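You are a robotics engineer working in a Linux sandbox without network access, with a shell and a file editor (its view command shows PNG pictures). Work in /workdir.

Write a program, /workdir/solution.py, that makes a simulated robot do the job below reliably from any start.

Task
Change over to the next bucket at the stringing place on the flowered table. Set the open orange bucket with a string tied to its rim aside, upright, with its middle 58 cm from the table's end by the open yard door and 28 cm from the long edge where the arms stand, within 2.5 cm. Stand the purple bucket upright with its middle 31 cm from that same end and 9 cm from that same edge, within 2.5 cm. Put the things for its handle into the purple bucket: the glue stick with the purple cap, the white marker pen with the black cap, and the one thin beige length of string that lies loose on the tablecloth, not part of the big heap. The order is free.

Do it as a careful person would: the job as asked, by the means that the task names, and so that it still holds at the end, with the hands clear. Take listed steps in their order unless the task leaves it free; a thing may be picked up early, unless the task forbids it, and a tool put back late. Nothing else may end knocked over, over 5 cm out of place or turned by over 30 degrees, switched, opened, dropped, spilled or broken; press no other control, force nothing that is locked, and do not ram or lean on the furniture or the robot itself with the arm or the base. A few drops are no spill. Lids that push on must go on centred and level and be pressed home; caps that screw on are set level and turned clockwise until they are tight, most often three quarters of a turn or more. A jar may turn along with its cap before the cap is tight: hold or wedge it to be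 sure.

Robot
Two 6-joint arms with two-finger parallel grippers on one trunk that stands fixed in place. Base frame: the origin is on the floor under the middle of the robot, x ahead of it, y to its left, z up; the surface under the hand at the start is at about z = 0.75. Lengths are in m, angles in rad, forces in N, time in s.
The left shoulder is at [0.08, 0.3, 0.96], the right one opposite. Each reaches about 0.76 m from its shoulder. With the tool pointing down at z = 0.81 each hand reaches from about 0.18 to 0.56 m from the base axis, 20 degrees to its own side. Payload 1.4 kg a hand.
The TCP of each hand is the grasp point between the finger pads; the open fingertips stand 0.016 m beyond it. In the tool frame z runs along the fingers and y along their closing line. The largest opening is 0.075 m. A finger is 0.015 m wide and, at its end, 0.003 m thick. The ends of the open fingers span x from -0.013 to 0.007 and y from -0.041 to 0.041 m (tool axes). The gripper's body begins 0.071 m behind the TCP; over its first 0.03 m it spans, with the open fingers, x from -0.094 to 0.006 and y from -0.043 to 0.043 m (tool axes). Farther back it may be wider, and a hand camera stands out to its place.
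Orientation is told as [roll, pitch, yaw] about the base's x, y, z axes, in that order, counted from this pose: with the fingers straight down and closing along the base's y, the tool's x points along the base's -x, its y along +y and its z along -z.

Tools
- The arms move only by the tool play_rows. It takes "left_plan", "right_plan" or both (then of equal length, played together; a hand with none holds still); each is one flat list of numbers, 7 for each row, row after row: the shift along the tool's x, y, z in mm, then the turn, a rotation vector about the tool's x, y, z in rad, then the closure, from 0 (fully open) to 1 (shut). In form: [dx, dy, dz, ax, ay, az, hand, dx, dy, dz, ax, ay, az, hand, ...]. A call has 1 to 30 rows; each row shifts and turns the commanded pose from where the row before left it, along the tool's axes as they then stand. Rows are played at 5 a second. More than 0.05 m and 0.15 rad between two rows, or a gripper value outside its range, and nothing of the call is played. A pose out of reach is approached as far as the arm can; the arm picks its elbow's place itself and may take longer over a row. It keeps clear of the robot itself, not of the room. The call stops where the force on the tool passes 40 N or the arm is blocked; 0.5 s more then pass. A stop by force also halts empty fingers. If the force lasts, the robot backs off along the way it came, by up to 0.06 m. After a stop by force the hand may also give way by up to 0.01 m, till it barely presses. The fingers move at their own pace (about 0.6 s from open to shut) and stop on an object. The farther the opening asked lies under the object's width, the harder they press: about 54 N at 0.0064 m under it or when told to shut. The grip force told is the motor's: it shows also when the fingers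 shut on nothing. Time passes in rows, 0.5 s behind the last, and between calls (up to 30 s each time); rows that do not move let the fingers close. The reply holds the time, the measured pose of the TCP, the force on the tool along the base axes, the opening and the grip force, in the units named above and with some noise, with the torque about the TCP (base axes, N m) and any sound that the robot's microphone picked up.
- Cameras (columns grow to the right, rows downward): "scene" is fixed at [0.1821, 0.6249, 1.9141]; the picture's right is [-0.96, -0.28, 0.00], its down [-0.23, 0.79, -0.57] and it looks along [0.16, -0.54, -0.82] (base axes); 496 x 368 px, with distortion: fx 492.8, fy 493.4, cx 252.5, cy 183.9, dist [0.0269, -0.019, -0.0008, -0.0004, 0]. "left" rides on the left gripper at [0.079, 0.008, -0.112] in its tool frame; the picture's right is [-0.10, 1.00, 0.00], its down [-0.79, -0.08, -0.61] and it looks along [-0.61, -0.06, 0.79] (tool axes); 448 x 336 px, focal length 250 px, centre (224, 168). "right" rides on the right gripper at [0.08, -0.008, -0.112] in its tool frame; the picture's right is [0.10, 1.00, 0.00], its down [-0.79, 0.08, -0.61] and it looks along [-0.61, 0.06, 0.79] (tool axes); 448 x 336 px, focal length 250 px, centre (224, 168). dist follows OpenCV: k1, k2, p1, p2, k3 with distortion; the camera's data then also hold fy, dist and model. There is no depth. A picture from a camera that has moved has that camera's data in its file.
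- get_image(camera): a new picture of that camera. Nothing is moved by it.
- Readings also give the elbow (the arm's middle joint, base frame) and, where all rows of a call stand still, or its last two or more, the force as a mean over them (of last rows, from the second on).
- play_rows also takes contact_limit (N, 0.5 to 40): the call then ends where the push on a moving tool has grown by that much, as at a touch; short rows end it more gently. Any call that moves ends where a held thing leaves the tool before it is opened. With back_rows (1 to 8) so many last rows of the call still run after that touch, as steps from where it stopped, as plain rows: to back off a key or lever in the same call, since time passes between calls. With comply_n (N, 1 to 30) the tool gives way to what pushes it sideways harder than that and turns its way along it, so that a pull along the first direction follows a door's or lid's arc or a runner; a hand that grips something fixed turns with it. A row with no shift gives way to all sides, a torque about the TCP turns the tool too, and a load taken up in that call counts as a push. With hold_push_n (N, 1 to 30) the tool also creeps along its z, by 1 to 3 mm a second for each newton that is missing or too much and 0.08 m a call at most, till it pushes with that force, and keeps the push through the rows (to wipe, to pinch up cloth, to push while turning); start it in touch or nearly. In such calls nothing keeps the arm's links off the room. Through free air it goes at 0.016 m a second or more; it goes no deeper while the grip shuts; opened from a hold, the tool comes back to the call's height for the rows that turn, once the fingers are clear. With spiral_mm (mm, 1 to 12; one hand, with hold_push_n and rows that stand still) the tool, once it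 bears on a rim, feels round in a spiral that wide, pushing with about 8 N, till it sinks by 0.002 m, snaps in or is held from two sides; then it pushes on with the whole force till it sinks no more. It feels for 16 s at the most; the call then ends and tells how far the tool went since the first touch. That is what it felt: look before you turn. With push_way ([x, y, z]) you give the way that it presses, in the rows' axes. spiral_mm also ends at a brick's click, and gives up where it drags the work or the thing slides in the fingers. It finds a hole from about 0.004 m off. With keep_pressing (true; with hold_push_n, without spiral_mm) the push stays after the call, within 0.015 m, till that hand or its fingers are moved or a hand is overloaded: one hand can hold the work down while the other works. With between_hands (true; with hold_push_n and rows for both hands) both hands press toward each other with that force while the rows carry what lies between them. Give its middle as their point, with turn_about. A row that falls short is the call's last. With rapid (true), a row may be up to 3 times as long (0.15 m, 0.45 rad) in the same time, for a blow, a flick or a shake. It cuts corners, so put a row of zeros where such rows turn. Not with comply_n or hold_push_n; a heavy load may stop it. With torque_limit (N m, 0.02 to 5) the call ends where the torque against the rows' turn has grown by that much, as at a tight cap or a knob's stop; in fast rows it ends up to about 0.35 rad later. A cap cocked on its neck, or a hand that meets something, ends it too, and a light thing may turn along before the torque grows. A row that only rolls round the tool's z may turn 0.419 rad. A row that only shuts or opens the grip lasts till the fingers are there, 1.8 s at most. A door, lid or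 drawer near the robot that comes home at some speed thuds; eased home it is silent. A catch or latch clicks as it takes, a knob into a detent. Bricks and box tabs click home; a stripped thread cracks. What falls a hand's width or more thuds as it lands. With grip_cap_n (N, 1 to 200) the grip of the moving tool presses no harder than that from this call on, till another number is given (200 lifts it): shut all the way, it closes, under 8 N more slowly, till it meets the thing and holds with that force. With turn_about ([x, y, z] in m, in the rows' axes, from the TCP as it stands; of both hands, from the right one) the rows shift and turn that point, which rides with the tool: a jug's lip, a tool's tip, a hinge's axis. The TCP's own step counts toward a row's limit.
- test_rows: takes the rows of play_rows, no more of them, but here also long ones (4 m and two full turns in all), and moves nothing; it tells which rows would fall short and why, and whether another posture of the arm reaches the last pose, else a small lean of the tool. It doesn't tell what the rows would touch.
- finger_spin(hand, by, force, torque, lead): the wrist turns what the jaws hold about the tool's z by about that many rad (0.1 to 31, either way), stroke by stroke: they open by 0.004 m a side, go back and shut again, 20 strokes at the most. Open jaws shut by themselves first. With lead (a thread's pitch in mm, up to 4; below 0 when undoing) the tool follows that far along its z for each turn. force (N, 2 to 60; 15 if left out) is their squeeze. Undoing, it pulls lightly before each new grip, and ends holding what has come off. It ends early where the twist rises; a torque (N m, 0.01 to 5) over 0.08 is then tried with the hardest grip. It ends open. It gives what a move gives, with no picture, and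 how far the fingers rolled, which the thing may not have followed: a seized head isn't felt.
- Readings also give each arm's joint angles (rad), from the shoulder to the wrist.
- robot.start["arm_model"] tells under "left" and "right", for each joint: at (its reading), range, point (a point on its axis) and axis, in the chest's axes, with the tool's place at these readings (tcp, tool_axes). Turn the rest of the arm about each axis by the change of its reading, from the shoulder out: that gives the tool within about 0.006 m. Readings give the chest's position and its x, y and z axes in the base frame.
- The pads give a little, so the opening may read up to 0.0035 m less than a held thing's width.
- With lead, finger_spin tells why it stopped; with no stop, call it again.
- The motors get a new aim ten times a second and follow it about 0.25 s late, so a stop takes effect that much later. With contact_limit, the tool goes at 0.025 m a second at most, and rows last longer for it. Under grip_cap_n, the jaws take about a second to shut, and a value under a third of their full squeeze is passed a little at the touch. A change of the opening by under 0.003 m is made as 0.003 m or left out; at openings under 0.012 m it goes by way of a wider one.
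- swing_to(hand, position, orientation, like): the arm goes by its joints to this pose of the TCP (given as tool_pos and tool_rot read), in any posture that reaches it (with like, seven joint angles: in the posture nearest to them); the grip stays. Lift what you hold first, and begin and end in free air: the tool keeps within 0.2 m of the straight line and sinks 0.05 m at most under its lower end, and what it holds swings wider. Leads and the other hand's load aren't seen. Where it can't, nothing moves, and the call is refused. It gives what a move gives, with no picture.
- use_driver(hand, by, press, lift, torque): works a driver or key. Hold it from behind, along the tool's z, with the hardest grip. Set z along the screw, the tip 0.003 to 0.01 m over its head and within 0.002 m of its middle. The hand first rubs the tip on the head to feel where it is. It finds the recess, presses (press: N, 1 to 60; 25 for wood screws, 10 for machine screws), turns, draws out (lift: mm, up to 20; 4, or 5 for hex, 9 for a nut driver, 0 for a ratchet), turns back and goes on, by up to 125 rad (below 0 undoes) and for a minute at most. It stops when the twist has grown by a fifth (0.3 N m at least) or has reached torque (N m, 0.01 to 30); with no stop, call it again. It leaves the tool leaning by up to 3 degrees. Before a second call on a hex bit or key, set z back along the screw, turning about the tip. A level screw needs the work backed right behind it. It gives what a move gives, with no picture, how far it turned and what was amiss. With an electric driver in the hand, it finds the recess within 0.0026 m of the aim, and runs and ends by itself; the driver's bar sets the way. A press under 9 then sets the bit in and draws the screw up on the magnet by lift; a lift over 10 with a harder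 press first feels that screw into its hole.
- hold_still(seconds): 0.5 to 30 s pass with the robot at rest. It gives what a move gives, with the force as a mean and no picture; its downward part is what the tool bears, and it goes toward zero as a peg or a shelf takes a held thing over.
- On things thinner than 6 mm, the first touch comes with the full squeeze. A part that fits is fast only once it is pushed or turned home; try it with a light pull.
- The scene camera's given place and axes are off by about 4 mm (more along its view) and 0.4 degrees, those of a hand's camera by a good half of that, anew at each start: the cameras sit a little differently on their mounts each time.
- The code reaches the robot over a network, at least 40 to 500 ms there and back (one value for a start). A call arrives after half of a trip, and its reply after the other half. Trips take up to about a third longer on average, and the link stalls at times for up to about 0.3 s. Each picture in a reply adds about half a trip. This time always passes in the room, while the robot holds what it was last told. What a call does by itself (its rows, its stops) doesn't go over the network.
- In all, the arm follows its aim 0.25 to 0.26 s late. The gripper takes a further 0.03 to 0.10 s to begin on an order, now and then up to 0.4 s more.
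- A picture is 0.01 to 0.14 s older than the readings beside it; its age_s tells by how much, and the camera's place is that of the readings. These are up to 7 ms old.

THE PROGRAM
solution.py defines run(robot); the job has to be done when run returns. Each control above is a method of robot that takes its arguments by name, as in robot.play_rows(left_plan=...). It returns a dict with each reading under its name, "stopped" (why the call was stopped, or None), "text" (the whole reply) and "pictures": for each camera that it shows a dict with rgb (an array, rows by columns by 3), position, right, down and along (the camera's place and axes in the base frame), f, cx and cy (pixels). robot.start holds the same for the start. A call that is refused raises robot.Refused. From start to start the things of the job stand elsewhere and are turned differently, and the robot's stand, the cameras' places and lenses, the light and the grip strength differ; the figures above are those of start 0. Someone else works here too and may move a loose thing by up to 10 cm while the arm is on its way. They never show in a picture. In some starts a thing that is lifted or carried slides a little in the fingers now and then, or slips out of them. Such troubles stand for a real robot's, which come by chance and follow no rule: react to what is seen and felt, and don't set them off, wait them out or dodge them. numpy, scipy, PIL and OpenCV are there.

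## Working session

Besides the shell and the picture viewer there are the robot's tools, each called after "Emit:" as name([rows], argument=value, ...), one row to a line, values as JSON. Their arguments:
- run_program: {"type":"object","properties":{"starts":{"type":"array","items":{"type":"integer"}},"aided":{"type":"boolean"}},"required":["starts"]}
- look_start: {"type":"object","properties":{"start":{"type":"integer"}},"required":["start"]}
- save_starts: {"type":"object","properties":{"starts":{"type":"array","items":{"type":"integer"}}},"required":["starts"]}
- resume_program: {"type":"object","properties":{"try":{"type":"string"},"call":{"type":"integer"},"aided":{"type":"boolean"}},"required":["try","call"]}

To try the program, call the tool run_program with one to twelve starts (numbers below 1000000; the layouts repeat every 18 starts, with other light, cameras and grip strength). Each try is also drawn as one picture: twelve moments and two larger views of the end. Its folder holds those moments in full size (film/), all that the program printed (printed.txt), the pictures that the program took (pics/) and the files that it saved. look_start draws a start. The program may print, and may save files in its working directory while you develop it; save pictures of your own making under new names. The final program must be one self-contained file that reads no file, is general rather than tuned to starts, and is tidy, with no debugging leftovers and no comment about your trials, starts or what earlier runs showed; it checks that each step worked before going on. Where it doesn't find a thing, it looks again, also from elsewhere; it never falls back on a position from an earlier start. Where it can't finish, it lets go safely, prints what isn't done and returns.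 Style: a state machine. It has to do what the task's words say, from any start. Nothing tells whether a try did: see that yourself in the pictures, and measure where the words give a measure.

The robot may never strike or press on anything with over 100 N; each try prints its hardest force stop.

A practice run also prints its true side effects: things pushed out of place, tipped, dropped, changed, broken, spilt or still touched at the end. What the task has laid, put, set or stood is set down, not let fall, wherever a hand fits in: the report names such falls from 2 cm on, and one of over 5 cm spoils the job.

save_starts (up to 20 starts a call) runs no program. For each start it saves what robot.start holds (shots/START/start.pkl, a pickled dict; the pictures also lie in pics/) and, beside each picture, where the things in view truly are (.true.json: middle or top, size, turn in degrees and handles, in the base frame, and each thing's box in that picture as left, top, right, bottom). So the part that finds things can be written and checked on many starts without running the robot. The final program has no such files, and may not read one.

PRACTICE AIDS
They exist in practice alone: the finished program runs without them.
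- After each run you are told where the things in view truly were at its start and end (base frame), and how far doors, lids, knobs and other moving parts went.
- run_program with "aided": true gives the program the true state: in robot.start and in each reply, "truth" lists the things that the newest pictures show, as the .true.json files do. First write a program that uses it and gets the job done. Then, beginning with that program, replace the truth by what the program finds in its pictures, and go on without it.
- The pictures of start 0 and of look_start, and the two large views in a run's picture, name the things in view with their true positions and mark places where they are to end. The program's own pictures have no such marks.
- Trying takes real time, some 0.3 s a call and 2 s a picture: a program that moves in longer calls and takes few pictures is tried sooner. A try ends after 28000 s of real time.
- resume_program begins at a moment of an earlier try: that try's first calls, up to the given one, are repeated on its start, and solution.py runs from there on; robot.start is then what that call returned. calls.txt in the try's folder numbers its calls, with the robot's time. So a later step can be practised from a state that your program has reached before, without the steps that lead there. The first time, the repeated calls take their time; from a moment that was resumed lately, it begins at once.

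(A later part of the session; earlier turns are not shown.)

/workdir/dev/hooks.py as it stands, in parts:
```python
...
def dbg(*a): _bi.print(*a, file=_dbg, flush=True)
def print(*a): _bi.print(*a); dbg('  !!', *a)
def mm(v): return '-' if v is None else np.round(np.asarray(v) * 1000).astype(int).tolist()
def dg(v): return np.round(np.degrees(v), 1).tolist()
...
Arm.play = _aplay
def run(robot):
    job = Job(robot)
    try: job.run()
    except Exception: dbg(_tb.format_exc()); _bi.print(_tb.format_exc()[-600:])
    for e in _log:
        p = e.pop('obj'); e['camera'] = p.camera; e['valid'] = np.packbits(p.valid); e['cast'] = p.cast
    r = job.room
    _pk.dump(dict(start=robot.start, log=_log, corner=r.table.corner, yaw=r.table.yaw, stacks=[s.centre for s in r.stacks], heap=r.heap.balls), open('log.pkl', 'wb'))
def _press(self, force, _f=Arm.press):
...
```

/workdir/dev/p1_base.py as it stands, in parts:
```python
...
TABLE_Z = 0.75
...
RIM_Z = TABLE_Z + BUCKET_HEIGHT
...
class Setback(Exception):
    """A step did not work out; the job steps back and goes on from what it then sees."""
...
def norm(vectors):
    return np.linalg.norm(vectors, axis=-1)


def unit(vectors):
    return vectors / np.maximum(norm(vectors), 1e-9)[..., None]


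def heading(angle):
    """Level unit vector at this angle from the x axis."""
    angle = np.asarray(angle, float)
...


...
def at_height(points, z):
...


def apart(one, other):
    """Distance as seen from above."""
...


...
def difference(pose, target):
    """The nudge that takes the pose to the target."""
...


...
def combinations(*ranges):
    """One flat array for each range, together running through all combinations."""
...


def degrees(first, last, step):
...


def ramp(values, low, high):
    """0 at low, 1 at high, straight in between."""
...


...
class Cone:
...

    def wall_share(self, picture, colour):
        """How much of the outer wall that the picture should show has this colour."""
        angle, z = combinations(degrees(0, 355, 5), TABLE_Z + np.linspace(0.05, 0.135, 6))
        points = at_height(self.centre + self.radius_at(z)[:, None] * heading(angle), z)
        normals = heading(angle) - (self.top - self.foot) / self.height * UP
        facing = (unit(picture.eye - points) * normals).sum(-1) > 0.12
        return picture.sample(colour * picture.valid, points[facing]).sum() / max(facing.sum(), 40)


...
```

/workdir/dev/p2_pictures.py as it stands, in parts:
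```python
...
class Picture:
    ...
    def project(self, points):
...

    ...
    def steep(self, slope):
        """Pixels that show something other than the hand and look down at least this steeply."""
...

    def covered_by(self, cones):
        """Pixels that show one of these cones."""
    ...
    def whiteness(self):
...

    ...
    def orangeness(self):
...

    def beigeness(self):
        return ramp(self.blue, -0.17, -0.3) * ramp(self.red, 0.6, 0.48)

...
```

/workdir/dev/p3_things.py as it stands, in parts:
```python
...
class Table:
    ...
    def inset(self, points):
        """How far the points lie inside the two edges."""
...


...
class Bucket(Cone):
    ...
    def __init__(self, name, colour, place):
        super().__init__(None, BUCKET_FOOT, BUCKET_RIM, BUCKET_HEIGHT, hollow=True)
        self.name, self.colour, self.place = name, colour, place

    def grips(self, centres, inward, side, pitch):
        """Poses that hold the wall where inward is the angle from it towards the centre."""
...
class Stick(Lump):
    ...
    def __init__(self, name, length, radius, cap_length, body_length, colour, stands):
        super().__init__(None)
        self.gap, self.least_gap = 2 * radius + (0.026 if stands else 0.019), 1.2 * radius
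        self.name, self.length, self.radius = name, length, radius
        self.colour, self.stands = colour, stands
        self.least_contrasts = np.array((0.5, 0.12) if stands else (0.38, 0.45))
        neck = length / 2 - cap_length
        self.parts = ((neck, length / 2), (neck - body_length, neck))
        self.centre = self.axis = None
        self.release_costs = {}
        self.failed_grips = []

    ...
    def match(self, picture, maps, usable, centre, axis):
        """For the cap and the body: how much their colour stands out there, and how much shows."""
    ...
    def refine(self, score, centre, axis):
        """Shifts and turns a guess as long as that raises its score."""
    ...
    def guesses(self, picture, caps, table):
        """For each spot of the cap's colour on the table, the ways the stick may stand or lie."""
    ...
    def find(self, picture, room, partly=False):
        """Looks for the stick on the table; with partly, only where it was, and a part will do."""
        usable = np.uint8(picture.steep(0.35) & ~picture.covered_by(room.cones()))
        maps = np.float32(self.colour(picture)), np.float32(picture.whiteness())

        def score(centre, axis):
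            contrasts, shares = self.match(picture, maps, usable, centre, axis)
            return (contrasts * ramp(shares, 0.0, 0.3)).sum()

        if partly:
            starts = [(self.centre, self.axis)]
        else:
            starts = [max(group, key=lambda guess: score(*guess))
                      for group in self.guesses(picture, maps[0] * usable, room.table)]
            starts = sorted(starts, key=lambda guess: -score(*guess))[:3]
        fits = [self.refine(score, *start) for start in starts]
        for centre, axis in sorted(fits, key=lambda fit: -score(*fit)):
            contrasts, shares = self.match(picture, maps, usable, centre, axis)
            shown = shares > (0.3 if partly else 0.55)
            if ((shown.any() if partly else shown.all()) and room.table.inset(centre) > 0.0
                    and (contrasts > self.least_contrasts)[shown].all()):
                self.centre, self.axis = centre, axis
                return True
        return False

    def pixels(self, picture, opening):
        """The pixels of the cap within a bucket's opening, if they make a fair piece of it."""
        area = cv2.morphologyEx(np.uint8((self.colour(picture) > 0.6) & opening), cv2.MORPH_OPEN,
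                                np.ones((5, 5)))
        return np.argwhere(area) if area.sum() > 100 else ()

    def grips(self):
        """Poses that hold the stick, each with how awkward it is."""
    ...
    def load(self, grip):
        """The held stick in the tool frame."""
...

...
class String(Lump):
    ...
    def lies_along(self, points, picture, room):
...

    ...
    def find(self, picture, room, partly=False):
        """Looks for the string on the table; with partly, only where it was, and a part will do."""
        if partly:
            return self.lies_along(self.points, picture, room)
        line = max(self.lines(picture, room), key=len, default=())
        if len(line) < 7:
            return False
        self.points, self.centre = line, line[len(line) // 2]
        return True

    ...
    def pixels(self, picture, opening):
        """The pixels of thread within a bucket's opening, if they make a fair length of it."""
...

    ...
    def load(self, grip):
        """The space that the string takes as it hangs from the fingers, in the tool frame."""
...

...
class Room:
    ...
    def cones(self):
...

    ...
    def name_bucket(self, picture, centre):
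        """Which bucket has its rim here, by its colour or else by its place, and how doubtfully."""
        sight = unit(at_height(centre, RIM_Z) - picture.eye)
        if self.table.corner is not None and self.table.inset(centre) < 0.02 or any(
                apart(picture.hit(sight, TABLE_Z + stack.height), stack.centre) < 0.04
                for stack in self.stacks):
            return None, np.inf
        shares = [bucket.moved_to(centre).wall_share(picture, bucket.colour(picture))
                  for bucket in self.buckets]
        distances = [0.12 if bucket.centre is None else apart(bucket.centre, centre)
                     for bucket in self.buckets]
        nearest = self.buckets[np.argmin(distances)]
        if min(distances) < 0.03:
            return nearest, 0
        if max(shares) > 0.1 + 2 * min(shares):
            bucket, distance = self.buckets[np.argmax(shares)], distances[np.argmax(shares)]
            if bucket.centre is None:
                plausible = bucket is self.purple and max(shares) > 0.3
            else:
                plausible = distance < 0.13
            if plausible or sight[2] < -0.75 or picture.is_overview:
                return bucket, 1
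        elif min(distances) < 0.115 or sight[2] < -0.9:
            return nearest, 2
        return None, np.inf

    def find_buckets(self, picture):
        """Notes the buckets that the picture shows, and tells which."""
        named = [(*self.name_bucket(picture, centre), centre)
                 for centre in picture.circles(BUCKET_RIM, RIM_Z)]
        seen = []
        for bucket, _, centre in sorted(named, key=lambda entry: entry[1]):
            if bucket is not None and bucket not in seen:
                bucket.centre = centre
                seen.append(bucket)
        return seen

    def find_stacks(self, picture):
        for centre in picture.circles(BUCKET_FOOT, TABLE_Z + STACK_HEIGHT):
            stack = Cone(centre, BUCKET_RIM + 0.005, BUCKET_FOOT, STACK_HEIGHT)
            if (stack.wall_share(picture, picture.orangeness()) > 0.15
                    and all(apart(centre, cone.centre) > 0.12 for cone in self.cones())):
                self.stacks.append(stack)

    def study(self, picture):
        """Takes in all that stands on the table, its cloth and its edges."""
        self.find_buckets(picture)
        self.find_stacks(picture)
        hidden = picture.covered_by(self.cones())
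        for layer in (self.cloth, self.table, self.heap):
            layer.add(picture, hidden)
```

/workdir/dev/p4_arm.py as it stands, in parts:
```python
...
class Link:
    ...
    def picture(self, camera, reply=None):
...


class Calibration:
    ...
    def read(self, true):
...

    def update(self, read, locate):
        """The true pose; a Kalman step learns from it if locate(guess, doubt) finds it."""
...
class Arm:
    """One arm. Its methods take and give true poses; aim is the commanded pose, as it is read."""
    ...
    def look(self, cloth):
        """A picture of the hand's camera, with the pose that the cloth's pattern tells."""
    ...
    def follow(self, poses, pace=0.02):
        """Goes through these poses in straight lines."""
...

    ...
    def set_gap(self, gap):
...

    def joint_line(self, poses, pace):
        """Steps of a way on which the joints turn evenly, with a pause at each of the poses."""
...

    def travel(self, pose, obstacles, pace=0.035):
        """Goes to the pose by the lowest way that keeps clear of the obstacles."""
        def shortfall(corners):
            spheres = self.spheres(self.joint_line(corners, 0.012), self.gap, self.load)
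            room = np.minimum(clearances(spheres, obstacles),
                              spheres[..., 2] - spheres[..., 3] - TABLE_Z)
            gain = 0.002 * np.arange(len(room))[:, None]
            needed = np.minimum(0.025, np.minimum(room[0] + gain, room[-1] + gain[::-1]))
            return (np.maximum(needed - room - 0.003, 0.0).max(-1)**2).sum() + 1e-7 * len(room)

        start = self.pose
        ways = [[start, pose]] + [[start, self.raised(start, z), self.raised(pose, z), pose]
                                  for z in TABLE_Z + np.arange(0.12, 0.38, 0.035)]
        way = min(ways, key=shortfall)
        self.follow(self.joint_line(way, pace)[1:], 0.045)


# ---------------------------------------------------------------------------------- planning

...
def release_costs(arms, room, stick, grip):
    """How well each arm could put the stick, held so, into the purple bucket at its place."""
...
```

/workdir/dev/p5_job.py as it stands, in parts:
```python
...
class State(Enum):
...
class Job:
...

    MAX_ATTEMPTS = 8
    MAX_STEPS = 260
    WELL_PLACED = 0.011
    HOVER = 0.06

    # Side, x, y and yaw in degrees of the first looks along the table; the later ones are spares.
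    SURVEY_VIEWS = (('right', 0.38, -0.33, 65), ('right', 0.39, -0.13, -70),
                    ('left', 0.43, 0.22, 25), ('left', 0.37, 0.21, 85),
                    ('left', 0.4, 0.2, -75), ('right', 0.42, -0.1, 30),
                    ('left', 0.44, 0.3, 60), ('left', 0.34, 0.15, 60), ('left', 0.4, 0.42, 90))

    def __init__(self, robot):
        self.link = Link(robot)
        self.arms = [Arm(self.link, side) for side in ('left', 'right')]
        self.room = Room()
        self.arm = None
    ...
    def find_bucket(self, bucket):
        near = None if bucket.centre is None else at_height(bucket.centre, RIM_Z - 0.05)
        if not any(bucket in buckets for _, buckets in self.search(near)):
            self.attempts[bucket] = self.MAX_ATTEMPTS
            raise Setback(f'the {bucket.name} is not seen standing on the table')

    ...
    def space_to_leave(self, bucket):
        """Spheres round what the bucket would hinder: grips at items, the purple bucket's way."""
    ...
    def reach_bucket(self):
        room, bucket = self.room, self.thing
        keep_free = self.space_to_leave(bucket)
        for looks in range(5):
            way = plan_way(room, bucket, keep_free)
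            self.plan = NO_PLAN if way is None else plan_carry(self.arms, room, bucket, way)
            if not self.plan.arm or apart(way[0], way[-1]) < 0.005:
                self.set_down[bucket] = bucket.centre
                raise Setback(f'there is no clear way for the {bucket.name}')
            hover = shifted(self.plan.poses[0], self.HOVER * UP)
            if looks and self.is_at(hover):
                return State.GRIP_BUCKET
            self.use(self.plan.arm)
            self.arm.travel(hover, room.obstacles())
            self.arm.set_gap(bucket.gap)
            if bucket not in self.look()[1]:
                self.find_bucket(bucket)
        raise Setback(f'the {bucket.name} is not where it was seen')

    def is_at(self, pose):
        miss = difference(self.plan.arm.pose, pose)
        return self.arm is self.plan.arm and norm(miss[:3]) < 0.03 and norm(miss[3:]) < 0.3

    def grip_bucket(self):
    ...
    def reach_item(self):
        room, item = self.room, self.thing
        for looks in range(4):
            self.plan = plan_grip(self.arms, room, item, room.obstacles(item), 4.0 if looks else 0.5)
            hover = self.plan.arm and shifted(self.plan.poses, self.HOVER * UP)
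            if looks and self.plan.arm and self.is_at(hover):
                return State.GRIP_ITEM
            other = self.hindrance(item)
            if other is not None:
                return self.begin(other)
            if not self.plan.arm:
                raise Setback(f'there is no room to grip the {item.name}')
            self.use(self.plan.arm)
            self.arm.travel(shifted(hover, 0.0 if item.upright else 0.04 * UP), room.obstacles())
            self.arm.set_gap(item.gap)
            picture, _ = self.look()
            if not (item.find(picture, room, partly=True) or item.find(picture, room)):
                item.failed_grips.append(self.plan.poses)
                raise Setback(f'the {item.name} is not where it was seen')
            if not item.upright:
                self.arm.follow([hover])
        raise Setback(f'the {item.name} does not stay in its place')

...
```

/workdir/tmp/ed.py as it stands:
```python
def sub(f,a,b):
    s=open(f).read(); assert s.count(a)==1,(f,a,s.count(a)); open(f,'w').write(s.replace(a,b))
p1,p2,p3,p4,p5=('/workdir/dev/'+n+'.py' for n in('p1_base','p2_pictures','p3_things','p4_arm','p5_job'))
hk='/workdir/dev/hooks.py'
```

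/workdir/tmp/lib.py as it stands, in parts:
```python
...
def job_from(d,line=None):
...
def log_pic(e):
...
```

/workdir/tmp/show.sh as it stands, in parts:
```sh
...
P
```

```bash
cd /workdir; cat > tmp/t_g3.py <<'E'
import pickle,numpy as np
G=pickle.load(open('tmp/g.pkl','rb'))
for g in G:
    if g[3]=='S' and g[4]=='other' and g[6]>0.03: print(g[:3],g[5],round(g[6],2),np.round(g[8],2),round(g[9],2))
print()
for g in G:
    if g[3]=='S' and g[4]=='stack' and g[1]<5 : print(g[0][4:],g[1],g[5],round(g[6],2),round(g[7],2),round(g[9],2),end=' | ')
E
python tmp/t_g3.py
```

```text
('012_start0', 0, 'scene') [782, 258] 0.1 [0.09 0.18 0.19] 0.0
('012_start0', 3, 'left') [369, 349] 0.06 [0.4  0.45 0.5 ] 0.0
('012_start0', 27, 'scene') [781, 258] 0.1 [0.1  0.19 0.2 ] 0.0
('012_start12', 4, 'left') [359, 300] 0.04 [0.38 0.4  0.42] 0.0
('012_start14', 12, 'left') [695, 328] 0.24 [0.13 0.3  0.32] 0.02
('012_start2', 12, 'left') [754, 289] 0.23 [0.05 0.24 0.25] 0.01
('012_start2', 21, 'right') [730, 276] 0.34 [0.22 0.41 0.43] 0.0
('012_start7', 3, 'left') [358, 366] 0.05 [0.72 0.73 0.73] 0.0
('014_start21', 3, 'left') [353, 377] 0.05 [0.09 0.13 0.23] 0.0
('014_start22', 16, 'left') [766, 331] 0.11 [0.23 0.34 0.37] 0.02
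('014_start23', 3, 'left') [348, 358] 0.08 [0.06 0.11 0.26] 0.0
('014_start23', 4, 'left') [356, 310] 0.07 [0.04 0.12 0.21] 0.0
('014_start23', 50, 'right') [285, 231] 0.04 [-0.36  0.21  0.24] 0.0
('014_start24', 3, 'left') [367, 357] 0.05 [0.2  0.35 0.66] 0.0
('014_start24', 12, 'left') [754, 283] 0.17 [0.22 0.33 0.35] 0.08
('014_start26', 4, 'left') [363, 300] 0.03 [-0.01  0.14  0.32] 0.0
('014_start26', 24, 'right') [689, 209] 0.34 [0.21 0.37 0.39] 0.07
('014_start27', 3, 'left') [360, 356] 0.04 [0.73 0.74 0.75] 0.0
('014_start27', 4, 'left') [367, 315] 0.03 [0.57 0.58 0.59] 0.0
('014_start27', 12, 'left') [699, 282] 0.21 [0.18 0.3  0.32] 0.08
('014_start27', 20, 'right') [686, 251] 0.27 [0.22 0.44 0.46] 0.06
('014_start28', 4, 'left') [668, 329] 0.14 [-0.03  0.19  0.22] 0.06
('014_start28', 25, 'left') [657, 342] 0.33 [0.23 0.38 0.39] 0.08
('014_start29', 12, 'left') [759, 284] 0.31 [0.17 0.31 0.32] 0.07
('014_start33', 4, 'left') [367, 316] 0.07 [0.18 0.25 0.34] 0.0
('014_start33', 7, 'left') [698, 298] 0.44 [0.2  0.34 0.35] 0.1
('014_start33', 15, 'left') [693, 287] 0.17 [0.02 0.23 0.25] 0.01
('014_start33', 27, 'right') [553, 184] 0.06 [-0.11  0.05  0.33] 0.19
('014_start34', 1, 'right') [296, -259] 0.03 [-0.45 -0.29 -0.23] 0.0
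('014_start34', 3, 'left') [358, 350] 0.06 [-0.02  0.14  0.35] 0.0
('014_start34', 4, 'left') [367, 300] 0.04 [-0.05  0.02  0.21] 0.0
('014_start35', 0, 'scene') [778, 309] 0.2 [0.07 0.19 0.2 ] 0.0
('014_start35', 13, 'scene') [778, 309] 0.18 [0.07 0.18 0.2 ] 0.0
('014_start35', 30, 'scene') [778, 309] 0.2 [0.09 0.19 0.2 ] 0.0
('014_start35', 42, 'left') [732, 297] 0.36 [0.15 0.31 0.33] 0.1
('014_start35', 47, 'left') [728, 319] 0.38 [0.17 0.34 0.36] 0.13
('014_start35', 49, 'scene') [778, 309] 0.2 [0.08 0.19 0.2 ] 0.0
('014_start35', 50, 'scene') [778, 309] 0.2 [0.1  0.19 0.2 ] 0.0
('016_start35', 0, 'scene') [778, 309] 0.2 [0.07 0.19 0.2 ] 0.0
('016_start35', 13, 'scene') [778, 309] 0.18 [0.07 0.18 0.2 ] 0.0
('016_start35', 25, 'scene') [778, 309] 0.18 [0.09 0.19 0.21] 0.0

start0 0 [550, 136] 0.57 1.0 0.64 | start0 3 [549, 139] 0.69 0.89 0.64 | start1 0 [454, 240] 0.44 1.0 0.37 | start1 3 [454, 230] 0.4 1.0 0.35 | start1 4 [446, 244] 0.65 1.0 0.57 | start12 0 [505, 129] 0.48 1.0 0.41 | start12 3 [513, 132] 0.69 1.0 0.75 | start12 4 [480, 136] 0.0 0.54 0.1 | start14 0 [502, 227] 0.44 1.0 0.53 | start14 3 [502, 237] 0.6 0.94 0.49 | start14 4 [488, 237] 0.46 0.7 0.53 | start2 0 [566, 196] 0.17 1.0 0.58 | start2 3 [564, 197] 0.82 0.95 0.73 | start2 4 [561, 196] 0.62 0.69 0.64 | start7 0 [507, 136] 0.48 1.0 0.23 | start7 3 [507, 134] 0.72 1.0 0.7 | start7 4 [505, 134] 0.32 0.54 0.42 | start21 0 [466, 241] 0.07 0.95 0.13 | start21 3 [448, 234] 0.18 1.0 0.3 | start21 4 [454, 238] 0.65 1.0 0.47 | start22 0 [558, 233] 0.08 1.0 0.14 | start22 3 [547, 244] 0.58 0.75 0.6 | start22 4 [552, 227] 0.51 0.76 0.59 | start23 0 [505, 179] 0.47 1.0 0.66 | start23 3 [506, 181] 0.78 1.0 0.76 | start23 4 [501, 180] 0.76 0.96 0.5 | start24 0 [563, 180] 0.31 1.0 0.62 | start24 3 [554, 174] 0.61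 0.95 0.61 | start26 0 [511, 143] 0.3 1.0 0.64 | start26 3 [505, 149] 0.77 1.0 0.64 | start26 4 [504, 146] 0.48 0.58 0.3 | start27 0 [506, 179] 0.28 1.0 0.45 | start27 3 [497, 172] 0.48 1.0 0.56 | start27 4 [503, 176] 0.52 0.84 0.52 | start28 0 [466, 248] 0.08 0.66 0.12 | start28 3 [449, 238] 0.25 1.0 0.26 | start28 4 [462, 240] 0.55 1.0 0.5 | start29 0 [560, 189] 0.22 1.0 0.15 | start29 3 [548, 176] 0.51 0.97 0.6 | start31 0 [505, 223] 0.38 1.0 0.49 | start31 3 [506, 231] 0.59 0.94 0.48 | start31 4 [492, 240] 0.54 0.67 0.6 | start33 0 [507, 192] 0.0 0.99 0.16 | start33 3 [493, 184] 0.76 1.0 0.8 | start33 4 [502, 190] 0.71 0.88 0.4 | start34 0 [553, 135] 0.35 1.0 0.53 | start34 3 [544, 141] 0.72 0.96 0.62 | start35 0 [546, 194] 0.63 1.0 0.63 | start35 3 [545, 196] 0.81 0.94 0.64 | start35 0 [546, 195] 0.63 1.0 0.63 | start35 3 [545, 196] 0.8 0.95 0.64 | 
```

```bash
cd /workdir; cat > tmp/e1.py <<'E'
exec(open('tmp/ed.py').read())
sub(p1,'''    def wall_share(self, picture, colour):
        """How much of the outer wall that the picture should show has this colour."""
        angle, z = combinations(degrees(0, 355, 5), TABLE_Z + np.linspace(0.05, 0.135, 6))''',
'''    def wall_share(self, picture, colour, low=0.05, high=0.135):
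        """How much of the outer wall that should show between these heights has this colour."""
        angle, z = combinations(degrees(0, 355, 5), TABLE_Z + np.linspace(low, high, 6))''')
sub(p2,'''    def beigeness(self):''','''    def greenness(self):
        return ramp(self.red, -0.05, -0.2)

    def beigeness(self):''')
sub(p3,'''        self.name, self.colour, self.place = name, colour, place
''','''        self.name, self.colour, self.place = name, colour, place
        self.missing = True
''')
sub(p3,'''            if plausible or sight[2] < -0.75 or picture.is_overview:
                return bucket, 1
        elif min(distances) < 0.115 or sight[2] < -0.9:
            return nearest, 2''','''            if plausible or picture.is_overview or (bucket.missing and sight[2] < -0.75):
                return bucket, 1
        elif min(distances) < 0.115 or (nearest.missing and sight[2] < -0.9):
            return nearest, 2''')
sub(p3,'''        """Notes the buckets that the picture shows, and tells which."""
''','''        """Notes the open buckets that the picture shows, and tells which."""
        self.find_stacks(picture)
''')
sub(p3,'''                bucket.centre = centre
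                seen.append(bucket)''','''                bucket.centre, bucket.missing = centre, False
                seen.append(bucket)''')
sub(p3,'''    def find_stacks(self, picture):
        for centre''','''    def find_stacks(self, picture):
        """Notes the stacks of upturned buckets: white on top, then a green band, then orange."""
        for centre''')
sub(p3,'''            if (stack.wall_share(picture, picture.orangeness()) > 0.15
                    and all(apart(centre, cone.centre) > 0.12 for cone in self.cones())):''',
'''            if (all(apart(centre, known.centre) > 0.12 for known in self.stacks)
                    and stack.wall_share(picture, picture.greenness(), 0.166, 0.182) > 0.05
                    and stack.wall_share(picture, picture.orangeness()) > 0.05):''')
sub(p3,'''        self.find_buckets(picture)
        self.find_stacks(picture)
''','''        self.find_buckets(picture)
''')
sub(p5,'''        near = None if bucket.centre is None else at_height(bucket.centre, RIM_Z - 0.05)
''','''        near = None if bucket.centre is None else at_height(bucket.centre, RIM_Z - 0.05)
        bucket.missing = True
''')
sub(p5,"""('left', 0.43, 0.22, 25), ('left', 0.37, 0.21, 85),""","""('left', 0.37, 0.21, 85), ('left', 0.43, 0.22, 25),""")
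sub(p5,'''        keep_free = self.space_to_leave(bucket)
''','''        keep_free, steady = self.space_to_leave(bucket), False
''')
sub(p5,'''            self.arm.set_gap(bucket.gap)
            if bucket not in self.look()[1]:
                self.find_bucket(bucket)
        raise Setback(f'the {bucket.name} is not where it was seen')''','''            self.arm.set_gap(bucket.gap)
            expected = bucket.centre
            seen = bucket in self.look()[1]
            if steady and apart(bucket.centre, expected) < 0.008:
                return State.GRIP_BUCKET
            if not seen:
                self.find_bucket(bucket)
            steady = apart(bucket.centre, expected) < 0.02
        raise Setback(f'the {bucket.name} does not stay in its place')''')
sub(p4,'''        start = self.pose
        ways =''','''        self.catch_up()
        start = self.pose
        ways =''')
sub(p4,'''        self.follow(self.joint_line(way, pace)[1:], 0.045)
''','''        self.follow(self.joint_line(way, pace)[1:], 0.045)
        if self.catch_up():
            self.follow([pose])
''')
sub(p4,'''    def travel(self, pose, obstacles, pace=0.035):''','''    def catch_up(self):
        """In free air: takes up the aim anew if the robot has cut a command short, and tells so."""
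        miss = difference(self.aim, self.read_pose)
        astray = norm(miss[:3]) > 0.016 or norm(miss[3:]) > 0.1
        if astray:
            self.aim = self.read_pose
        return astray

    def travel(self, pose, obstacles, pace=0.035):''')
s=open(hk).read()
s=s.replace("def run(robot):","""def _cu(self, _f=Arm.catch_up):
    d = difference(self.aim, self.read_pose); _J.setdefault('cu', []).append((round(1000 * norm(d[:3])), dg(norm(d[3:])))); r = _f(self)
    if r: dbg('   CATCHUP', mm(d[:3]), dg(norm(d[3:])))
    return r
Arm.catch_up = _cu
def run(robot):""").replace("    r = job.room\n    _pk","    r = job.room; dbg('cu', _J.get('cu'))\n    _pk")
open(hk,'w').write(s)
E
python tmp/e1.py; sh tmp/show.sh 014_start34 'FIND_ITEM' 200 230
```

```text
FIND_ITEM loose string t 124.2
 pic 9 left at [432,226,947] [104.8,-14.2,-0.2] ([-1,1,-4],0.4)
=| O[562,-250] P[383,-53] S[382,191] M- G[345,-285,798]
REACH_ITEM loose string t 132.3
 pic 10 left at [347,202,867] [-55,0.3,0.5] ([-1,-3,0],0.5)
=| O[562,-250] P[383,-53] S[382,191] M- G[345,-285,798]
 plan 1.6 left ([347,206,766],[-55,-0,0])
GRIP_ITEM loose string t 148.6
 feel 2 at [348,206,768] 24/2.1 13/1.2 8/2.1 4/0.8 2/3.4 2/5.2
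 press 5.9 -> 9.8 friction 1.2 [344,204,767]
 pic 11 left S[362,211,850] at [344,205,911] [-55.2,-0.3,-0.7] ([0,-1,0],0.3)
=| gap 0.0
CARRY_ITEM loose string t 165.0
 pic 12 left S[401,-52,1043] at [376,-49,1097] [-66.1,34.6,10.2] ([-3,0,1],0.7)
=op| plan 0.29 left ([386,-55,1094],[-132.7,-8.8,28.4]) ([423,-21,796],[-137.4,-10,-0])
 gap 0.0
STOW_ITEM loose string t 176.9
 feel -5 at [426,-24,791] 22/-0.5 17/0.9 7/2.0 2/2.1 -1/2.7 -5/1.5
CHECK_ITEM loose string t 195.7
 pic 13 left S[418,-30,759] at [399,-33,951] [74.5,-14.5,0.4] NOREG
=p|CHOOSE loose string t 212.4
FIND_ITEM marker pen t 212.4
 pic 14 scene
=po| pic 15 left at [325,70,981] [-149.5,-14.5,0.5] ([-1,0,-1],0.2)
=p| pic 16 right at [352,-113,981] [-74.7,-14.7,0.5] ([0,-1,1],0.1)
=p| O[564,-249] P[381,-55] S- M[354,-242,759] G[345,-285,798]
REACH_ITEM marker pen t 253.0
 pic 17 right at [386,-236,869] [0.5,5.5,0.2] ([-3,2,0],0.3)
=| O[564,-249] P[381,-55] S- M[355,-240,759] G[345,-285,798]
 plan 9.26 right ([389,-239,766],[1,5,-0])
GRIP_ITEM marker pen t 269.6
 feel 6 at [393,-239,772] 24/0.3 17/0.9 9/2.2 7/4.4 7/4.7 6/7.4
 gap 0.019
CARRY_ITEM marker pen t 280.4
 plan 10.64 right ([410,-61,994],[-7.6,35,-0]) ([416,-62,850],[-7.6,35,-0])
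 gap 0.019
 !! CARRY_ITEM: the marker pen can not be set into the bucket as it is held
RECOVER marker pen t 280.4
 feel 6 at [370,-218,772] 55/-2.0 50/1.4 39/1.5 27/2.1 14/2.1 8/1.8 6/5.0 6/5.7 6/8.4
 pic 18 scene O[639,-222,826]t0 M[347,-210,759]t0
=po| O[629,-230] P[386,-53] S- M- G[345,-285,798]
REACH_BUCKET orange bucket t 298.9
 pic 19 right at [548,-208,948] [-97.4,-0.6,11.4] ([0,0,0],0.2)
=o| O[626,-230] P[386,-53] S- M- G[345,-285,798]
 plan 0.76 right ([547,-210,887],[-98,-0,11]) ([483,-226,887],[-99.1,-0,11])
GRIP_BUCKET orange bucket t 305.4
 feel -6 at [548,-210,881] 42/-1.5 33/1.2 22/1.7 14/1.9 9/0.3 5/1.9 3/2.0 -2/2.3 -6/2.0
 gap 0.003
CARRY_BUCKET orange bucket t 320.9
 gap 0.003
SET_BUCKET_DOWN orange bucket t 325.6
 feel 1 at [485,-226,888] 18/0.4 11/1.8 6/1.4 3/2.2 1/2.9 1/5.0
 pic 20 right O[579,-240,826]t0 at [481,-226,936] [-99,0.1,10.1] ([0,0,1],0.1)
=o| O[564,-250] P[386,-53] S- M- G[345,-285,798]
FIND_ITEM marker pen t 335.9
 pic 21 right at [364,-241,946] [-90,-14.7,-0.5] ([1,-1,0],0.2)
=| O[564,-250] P[386,-53] S- M[332,-219,759] G[345,-285,798]
REACH_ITEM marker pen t 340.2
 pic 22 right at [364,-218,867] [1.8,5.3,0.5] ([-1,-1,-1],0.2)
=| O[564,-250] P[386,-53] S- M[331,-220,759] G[345,-285,798]
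 plan 7.8 right ([365,-218,766],[2.5,5,0])
GRIP_ITEM marker pen t 352.6
 feel 5 at [369,-217,771] 25/-0.3 17/1.3 7/2.2 5/2.4 5/5.2 5/7.5
 gap 0.019
CARRY_ITEM marker pen t 365.0
 pic 23 right M[396,-45,961]t29 at [412,-59,992] [-7.6,34.2,0.3] NOREG
=po| plan 10.63 right ([415,-60,995],[-8.2,35,0]) ([421,-61,851],[-8.2,35,0])
 gap 0.019
STOW_ITEM marker pen t 374.8
 feel -6 at [422,-58,844] 28/1.4 16/0.9 8/1.9 5/0.5 1/2.1 -3/2.4 -5/3.2 -6/4.9
CHECK_ITEM marker pen t 393.3
 pic 24 right P[397,-45,825]t0 M[397,-46,779]t22 S[418,-31,759] at [382,-82,957] [-74.3,-14.9,0.3] NOREG
=p|CHOOSE marker pen t 399.6
FIND_ITEM glue stick t 399.6
 pic 25 right at [334,-313,967] [-104.8,-14.7,0.2] ([1,-1,0],0.2)
=| O[568,-255] P[381,-55] S- M- G[349,-266,762]
REACH_ITEM glue stick t 403.2
 pic 26 right at [348,-288,867] [-95.8,-24.8,0.2] ([0,-1,0],0.1)
=| pic 27 right at [346,-284,860] [-87,4.4,-0.7] ([0,0,0],0.1)
=| O[568,-255] P[381,-55] S- M- G[348,-274,762]
 plan 24.9 right ([348,-285,766],[-87.6,5,-0])
 !! REACH_ITEM: the glue stick is not where it was seen
RECOVER glue stick t 417.6
 pic 28 scene
=po| O[568,-249] P[387,-53] S- M- G[348,-274,762]
FIND_ITEM glue stick t 425.5
 pic 29 right at [338,-276,934] [-59.3,-4.9,0.1] ([0,0,1],0.0)
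=| O[568,-249] P[387,-53] S- M- G[354,-282,762]
REACH_ITEM glue stick t 430.4
 pic 30 right at [358,-313,865] [-82.1,14.5,-0] ([0,1,0],0.1)
=| O[568,-249] P[387,-53] S- M- G[354,-282,762]
 plan 24.49 right ([358,-313,766],[-82.5,15,0])
 !! REACH_ITEM: the glue stick is not where it was seen
RECOVER glue stick t 436.0
 pic 31 scene
=po| O[568,-249] P[387,-53] S- M- G[354,-282,762]
FIND_ITEM glue stick t 444.2
 pic 32 right at [346,-282,936] [-74.5,-4.5,0.6] ([0,-1,0],0.1)
=| O[568,-249] P[387,-53] S- M- G[351,-283,762]
REACH_ITEM glue stick t 449.0
 pic 33 right at [350,-254,865] [90.3,14.9,0.1] ([-1,-1,-1],0.2)
=| O[568,-249] P[387,-53] S- M- G[366,-281,762]
 plan 24.63 right ([366,-250,766],[89.6,15,0])
GRIP_ITEM glue stick t 465.3
 feel 6 at [372,-248,772] 24/1.7 16/2.8 8/1.4 6/5.4 6/7.0 6/9.1
 gap 0.0
 !! GRIP_ITEM: the glue stick is not between the fingers
RECOVER glue stick t 474.1
 pic 34 scene
=po| O[568,-249] P[387,-53] S- M- G[366,-281,762]
FIND_ITEM glue stick t 487.1
 pic 35 right at [353,-281,934] [-74.8,-4.8,0.1] ([0,0,0],0.1)
=| O[568,-249] P[387,-53] S- M- G[349,-283,762]
REACH_ITEM glue stick t 492.1
 O[568,-249] P[387,-53] S- M- G[349,-283,762]
 plan 24.73 right ([350,-273,766],[88,5,0])
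REACH_BUCKET purple bucket t 492.1
 pic 36 right at [316,-96,944] [-52.6,-0.3,10.4] NOREG
=p| O[568,-249] P[381,-54] S- M- G[349,-283,762]
 plan 0.09 right ([311,-97,887],[-52.6,-0,11]) ([310,-29,887],[-44.1,-0,11])
GRIP_BUCKET purple bucket t 498.2
 feel -4 at [312,-95,883] 41/0.0 34/1.3 24/2.1 11/2.0 7/1.6 4/1.5 -1/1.2 -4/2.2
 gap 0.0032
CARRY_BUCKET purple bucket t 511.9
 gap 0.0032
SET_BUCKET_DOWN purple bucket t 516.0
 feel 2 at [309,-29,889] 19/0.8 9/1.8 5/0.9 2/2.7 2/6.8
 pic 37 right P[389,30,825]t0 M[390,28,779]t28 S[410,45,759] at [307,-30,938] [-44.1,-0.2,10.1] ([0,0,0],0.1)
=p| O[568,-249] P[373,21] S- M- G[349,-283,762]
FIND_ITEM glue stick t 524.8
 pic 38 right at [343,-284,931] [-59.9,-4.9,-0.2] ([1,1,1],0.2)
=| O[568,-249] P[373,21] S- M- G[379,-330,762]
REACH_ITEM glue stick t 530.1
 pic 39 right at [386,-332,866] [-48.7,5,0.5] ([0,1,-1],0.1)
=| pic 40 right at [343,-283,887] [-44.6,14.4,0] ([0,0,0],0.1)
=| O[568,-249] P[373,21] S- M- G[348,-291,798]
 plan 0.29 right ([346,-288,833],[-45,15,0])
GRIP_ITEM glue stick t 538.2
 feel -5 at [346,-288,828] 39/0.6 28/2.2 17/4.2 8/2.4 4/2.6 -1/2.2 -5/1.5
 gap 0.0237
CARRY_ITEM glue stick t 553.6
 pic 41 right G[389,29,978]t8 at [377,18,1015] [45.3,22.7,-0.1] ([5,-1,-1],0.5)
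=p| plan 0.45 right ([379,21,1018],[45.1,23,0]) ([354,-5,844],[45.1,15,0])
 gap 0.0237
STOW_ITEM glue stick t 565.0
 feel -1 at [353,-4,843] 28/0.7 16/1.5 9/0.9 4/3.2 0/2.0 -1/2.7
CHECK_ITEM glue stick t 579.0
 pic 42 right G[365,5,807]t0 at [378,-5,951] [-74.4,-14.7,-0.3] ([0,-1,-1],0.3)
=p|CHOOSE glue stick t 589.2
INSPECT glue stick t 589.2
 pic 43 scene
=po| O[568,-249] P[380,22] S- M- G-
FINISH glue stick t 594.5
 !! The job is done.
```

```bash
cd /workdir; python tmp/t_v.py runs/014_start34 25 26 27 29 32 35; cat tmp/t_c.py
```

```text
exec(open('/workdir/tmp/lib.py').read())
for d in sys.argv[1:]:
    j,r,L=job_from(d)
    for i,e in enumerate(L['log']):
        if e['tag'] not in('FIND_ITEM','REACH_ITEM') or e['cam']=='scene': continue
        T={t['name']:t for t in e['truth'] if t.get('tilt')!=180}
        p=log_pic(e); r.orange.centre=at_height(T['paper bucket with a string']['centre'],TABLE_Z); r.purple.centre=at_height(T['paper bucket']['centre'],TABLE_Z)
        usable=np.uint8(p.steep(0.35)&~p.covered_by(r.cones())); out=[]
        for it,n in((r.glue,'glue stick'),(r.marker,'marker pen')):
            if n not in T or T[n]['tilt']>5 and T[n]['tilt']<85: continue
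            maps=np.float32(it.colour(p)),np.float32(p.whiteness())
            def score(c,a):
                k,s=it.match(p,maps,usable,c,a); return (k*ramp(s,0,.3)).sum()
            c,a=it.refine(score,np.array(T[n]['centre']),UP if it is r.glue else np.array([1.,0,0]))
            k,s=it.match(p,maps,usable,c,a)
            if s.max()>.3 and norm(c-p.eye)<.42: out.append(f"{n[0]} k{np.round(k,2)} s{np.round(s,2)} d{mm(c-T[n]['centre'])[:2]}")
        if out: print(d[5:],i,e['tag'][:5],*out)
```

View /workdir/tmp/v.png

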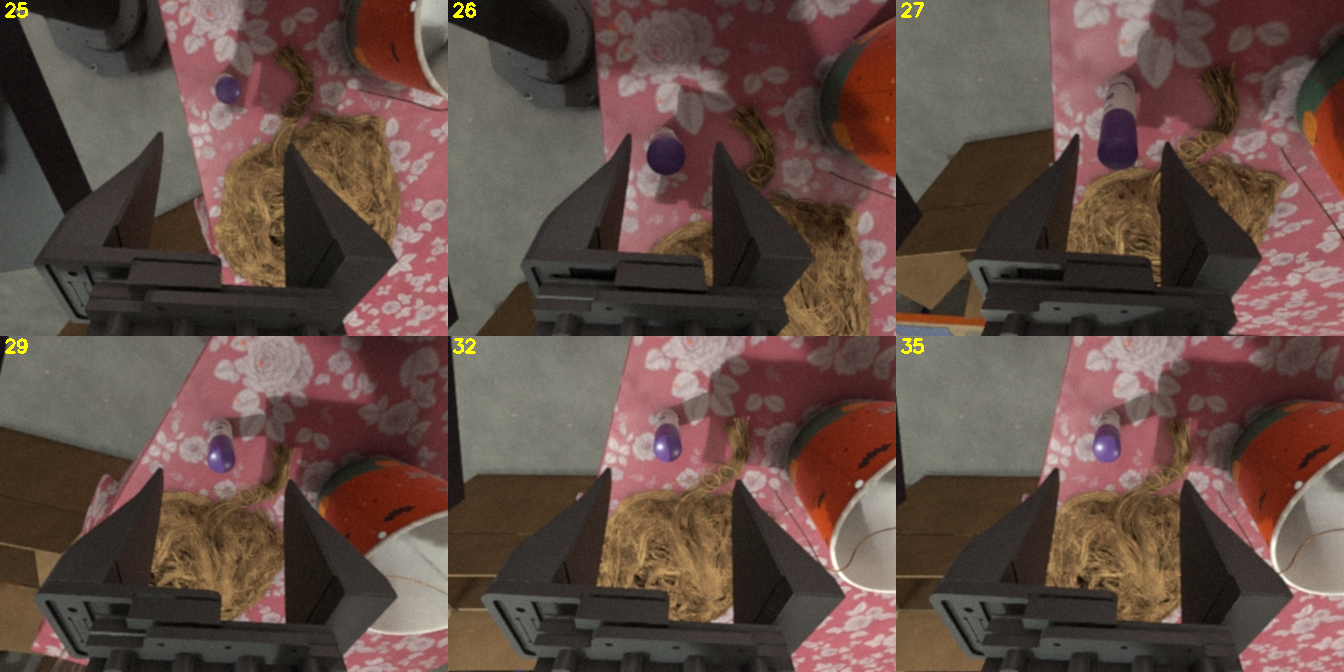

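```bash
cd /workdir; cat > tmp/t_gl.py <<'E'
exec(open('/workdir/tmp/lib.py').read())
import multiprocessing as mp
def work(d):
    j,r,L=job_from(d); T={}; out=[]
    for i,e in enumerate(L['log']):
        T.update({t['name']:t for t in e['truth'] if t.get('tilt')!=180})
        if e['tag'] not in('FIND_ITEM','REACH_ITEM','SURVEY') or 'glue stick' not in T or len(T)<3: continue
        g=T['glue stick']
        if g['tilt']>5 or g['centre'][2]>0.802: continue
        p=log_pic(e); r.orange.centre=at_height(T['paper bucket with a string']['centre'],TABLE_Z); r.purple.centre=at_height(T['paper bucket']['centre'],TABLE_Z)
        px=p.project(np.array(g['centre']))
        if not(0<px[0]<448 and 0<px[1]<336): continue
        usable=np.uint8(p.steep(0.35)&~p.covered_by(r.cones())); it=r.glue
        maps=np.float32(it.colour(p)),np.float32(p.whiteness())
        def score(c,a):
            k,s=it.match(p,maps,usable,c,a); return (k*ramp(s,0,.3)).sum()
        st=[max(gr,key=lambda q:score(*q)) for gr in it.guesses(p,maps[0]*usable,r.table)]
        fits=[it.refine(score,*s) for s in st if apart(s[0],g['centre'])<0.12]
        o=[]
        for up in(True,False):
            F=[f for f in fits if (f[1][2]>.9)==up]
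            if F:
                c,a=max(F,key=lambda f:score(*f)); k,s=it.match(p,maps,usable,c,a); o.append((k,s))
            else: o.append(None)
        if any(o): out.append((d[9:],i,e['cam'],round(float(norm(p.eye-g['centre'])),2),round(float(unit(np.array(g['centre'])-p.eye)[2]),2),o))
    return out
with mp.Pool(2) as P: R=sum(P.map(work,sorted(glob.glob('runs/01[246]*'))),[])
pickle.dump(R,open('tmp/gl.pkl','wb'))
f=lambda o: '-' if o is None else f'k{np.round(o[0],2)} s{np.round(o[1],1)}'
for x in R:
    u,l=x[5]
    if l is not None and (l[1]>.55).all() and (l[0]>(.5,.12)).all() and (u is None or l[0].sum()>u[0].sum()-0.1 or not((u[1]>.55).all() and (u[0]>(.5,.12)).all())): print(*x[:5],'UP',f(u),'LY',f(l))
print(len(R))
E
time python tmp/t_gl.py
```

```text
start0 14 right 0.3 -0.98 UP k[0.8  0.31] s[1. 1.] LY k[0.69 0.33] s[1. 1.]
start0 18 right 0.27 -1.0 UP k[0.83 0.06] s[1. 1.] LY k[0.55 0.28] s[1. 1.]
start1 0 scene 1.09 -0.69 UP k[0.68 0.1 ] s[1. 1.] LY k[0.85 0.6 ] s[1. 1.]
start1 2 right 0.36 -0.85 UP k[ 0.8  -0.05] s[1. 1.] LY k[0.64 0.27] s[1. 1.]
start12 0 scene 1.1 -0.56 UP k[0.75 0.32] s[1. 1.] LY k[0.71 0.31] s[1. 1.]
start7 0 scene 1.07 -0.6 UP k[0.75 0.68] s[1. 1.] LY k[0.71 0.63] s[1. 1.]
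start21 0 scene 1.1 -0.71 UP k[ 0.67 -0.01] s[1. 1.] LY k[0.68 0.51] s[1. 1.]
start21 2 right 0.36 -0.86 UP k[ 0.76 -0.03] s[1. 1.] LY k[0.64 0.22] s[1. 1.]
start21 21 scene 1.1 -0.71 UP k[ 0.65 -0.02] s[1. 1.] LY k[0.7  0.48] s[1. 1.]
start21 25 right 0.31 -0.92 UP k[0.78 0.2 ] s[1. 1.] LY k[0.67 0.24] s[1. 1.]
start22 2 right 0.32 -0.94 UP k[0.85 0.24] s[1. 1.] LY k[0.75 0.34] s[1. 1.]
start24 15 scene 1.43 -0.71 UP k[0.66 0.44] s[1. 1.] LY k[0.73 0.31] s[1. 1.]
start28 0 scene 1.12 -0.73 UP k[0.72 0.08] s[1. 1.] LY k[0.64 0.18] s[1. 1.]
start28 2 right 0.37 -0.85 UP k[0.86 0.51] s[1. 1.] LY k[0.76 0.63] s[1. 1.]
start28 27 right 0.31 -0.94 UP k[0.89 0.68] s[0.5 0.8] LY k[0.73 0.46] s[0.7 0.7]
start31 2 right 0.36 -0.88 UP k[0.81 0.12] s[1. 1.] LY k[0.67 0.23] s[1. 1.]
start33 0 scene 1.1 -0.77 UP k[ 0.63 -0.  ] s[1. 1.] LY k[0.69 0.42] s[1. 1.]
start33 2 right 0.37 -0.83 UP k[ 0.81 -0.04] s[1. 1.] LY k[0.58 0.17] s[1. 1.]
start34 16 right 0.38 -0.83 UP k[0.86 0.05] s[0.3 1. ] LY k[0.77 0.13] s[0.7 0.6]
start34 21 right 0.29 -0.95 UP k[ 0.75 -0.03] s[1. 1.] LY k[0.68 0.21] s[1. 1.]
start34 25 right 0.3 -1.0 UP k[ 0.85 -0.01] s[1. 1.] LY k[0.57 0.26] s[1. 1.]
start34 26 right 0.21 -0.99 UP k[0.88 0.18] s[1. 1.] LY k[0.53 0.62] s[1.  0.7]
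start34 29 right 0.27 -0.94 UP k[0.79 0.09] s[1. 1.] LY k[0.63 0.22] s[1. 1.]
start34 32 right 0.27 -0.96 UP k[ 0.79 -0.03] s[1. 1.] LY k[0.67 0.21] s[1. 1.]
start34 35 right 0.27 -0.96 UP k[ 0.8  -0.05] s[1. 1.] LY k[0.66 0.19] s[1. 1.]
start34 38 right 0.26 -0.95 UP k[0.79 0.11] s[1. 1.] LY k[0.62 0.21] s[1. 1.]
148
real	0m38.130s
user	1m5.171s
sys	0m3.639s
```

```bash
cd /workdir; cat > tmp/e2.py <<'E'
exec(open('tmp/ed.py').read())
sub(p3,'''        self.least_contrasts = np.array((0.5, 0.12) if stands else (0.38, 0.45))
''','''        self.least_contrasts = np.array((0.55, -1.0) if stands else (0.38, 0.45))
        self.weights = np.array((1.0, 0.25) if stands else (1.0, 1.0))
''')
s=open(p3).read()
a=s.index('''        """Looks for the stick on the table; with partly'''); b=s.index('''    def pixels(self, picture, opening):
        """The pixels of the cap''')
s=s[:a]+'''        """Looks for the stick on the table; with partly, a part of it will do where it was."""
        usable = np.uint8(picture.steep(0.35) & ~picture.covered_by(room.cones()))
        maps = np.float32(self.colour(picture)), np.float32(picture.whiteness())
        upright_bonus = 0.0 if self.failed_grips else 0.1

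        def score(centre, axis):
            contrasts, shares = self.match(picture, maps, usable, centre, axis)
            return (contrasts * ramp(shares, 0.0, 0.3)) @ self.weights + upright_bonus * axis[2]

        starts = [max(group, key=lambda guess: score(*guess))
                  for group in self.guesses(picture, maps[0] * usable, room.table)]
        starts = sorted(starts, key=lambda guess: -score(*guess))[:3]
        if partly:
            starts.append((self.centre, self.axis))
        fits = [self.refine(score, *start) for start in starts]
        for centre, axis in sorted(fits, key=lambda fit: -score(*fit)):
            contrasts, shares = self.match(picture, maps, usable, centre, axis)
            as_before = partly and apart(centre, self.centre) < 0.02 and axis @ self.axis > 0.9
            shown = shares > (0.3 if as_before else 0.55)
            if ((shown.any() if as_before else shown.all()) and room.table.inset(centre) > 0.0
                    and (contrasts > self.least_contrasts)[shown].all()):
                self.centre, self.axis = centre, axis
                return True
        return False

'''+s[b:]
open(p3,'w').write(s)
sub(p3,'''        """Looks for the string on the table; with partly, only where it was, and a part will do."""
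        if partly:
            return self.lies_along(self.points, picture, room)
''','''        """Looks for the string on the table; with partly, a part of it will do where it was."""
        if partly and self.lies_along(self.points, picture, room):
            return True
''')
sub(p5,"if not (item.find(picture, room, partly=True) or item.find(picture, room)):","if not item.find(picture, room, partly=True):")
E
python tmp/e2.py; cat > tmp/t_ly.py <<'E'
exec(open('/workdir/tmp/lib.py').read())
j,r,L=job_from('runs/014_start34','O[568,-249,750] P[390,30,750] G[400,-150,762]')
g=r.glue; g.axis=heading(0.3)
poses,c=g.grips()
C=np.array([release_costs(j.arms,r,g,p).min() for p in poses]).reshape(2,7,7)
print(np.round(C[0],1))
m=r.marker; m.centre=np.array([.4,-.15,.759]); m.axis=heading(0.3); poses,c=m.grips()
print(np.round(np.array([release_costs(j.arms,r,m,p).min() for p in poses]).reshape(2,7,7)[0],1))
E
python tmp/t_ly.py
```

```text
[[ 7.3  6.7  2.7  1.5  1.2  0.7  0.9]
 [ 8.6  7.7  7.8  6.6  2.   1.8  1.2]
 [ 9.1  8.9  8.2  9.7  7.5  7.   1.8]
 [ 3.8  9.6 10.4  9.9 11.4 10.   2.8]
 [ 4.1  9.7 10.5 10.5 11.7 10.8  9.4]
 [ 3.4  4.7 10.5 11.6 15.5 18.7 12. ]
 [ 2.8  3.5  4.8 11.7 17.4 22.3 21.7]]
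[[ 7.5  9.8  7.9  2.3  1.3  0.6  0.3]
 [ 3.1  7.   2.4  2.4  2.4  1.9  0.9]
 [ 3.   7.1  7.8  7.5  2.4  2.7  1.9]
 [ 2.2  3.4  8.9  9.7 10.5  7.2  2.9]
 [ 0.9  2.5  4.4 10.4 11.1 12.  10.1]
 [ 0.5  1.4  3.8  5.9 12.6 19.9 19.2]
 [ 0.4  0.7  3.1  5.9 15.5 20.1 24. ]]
```

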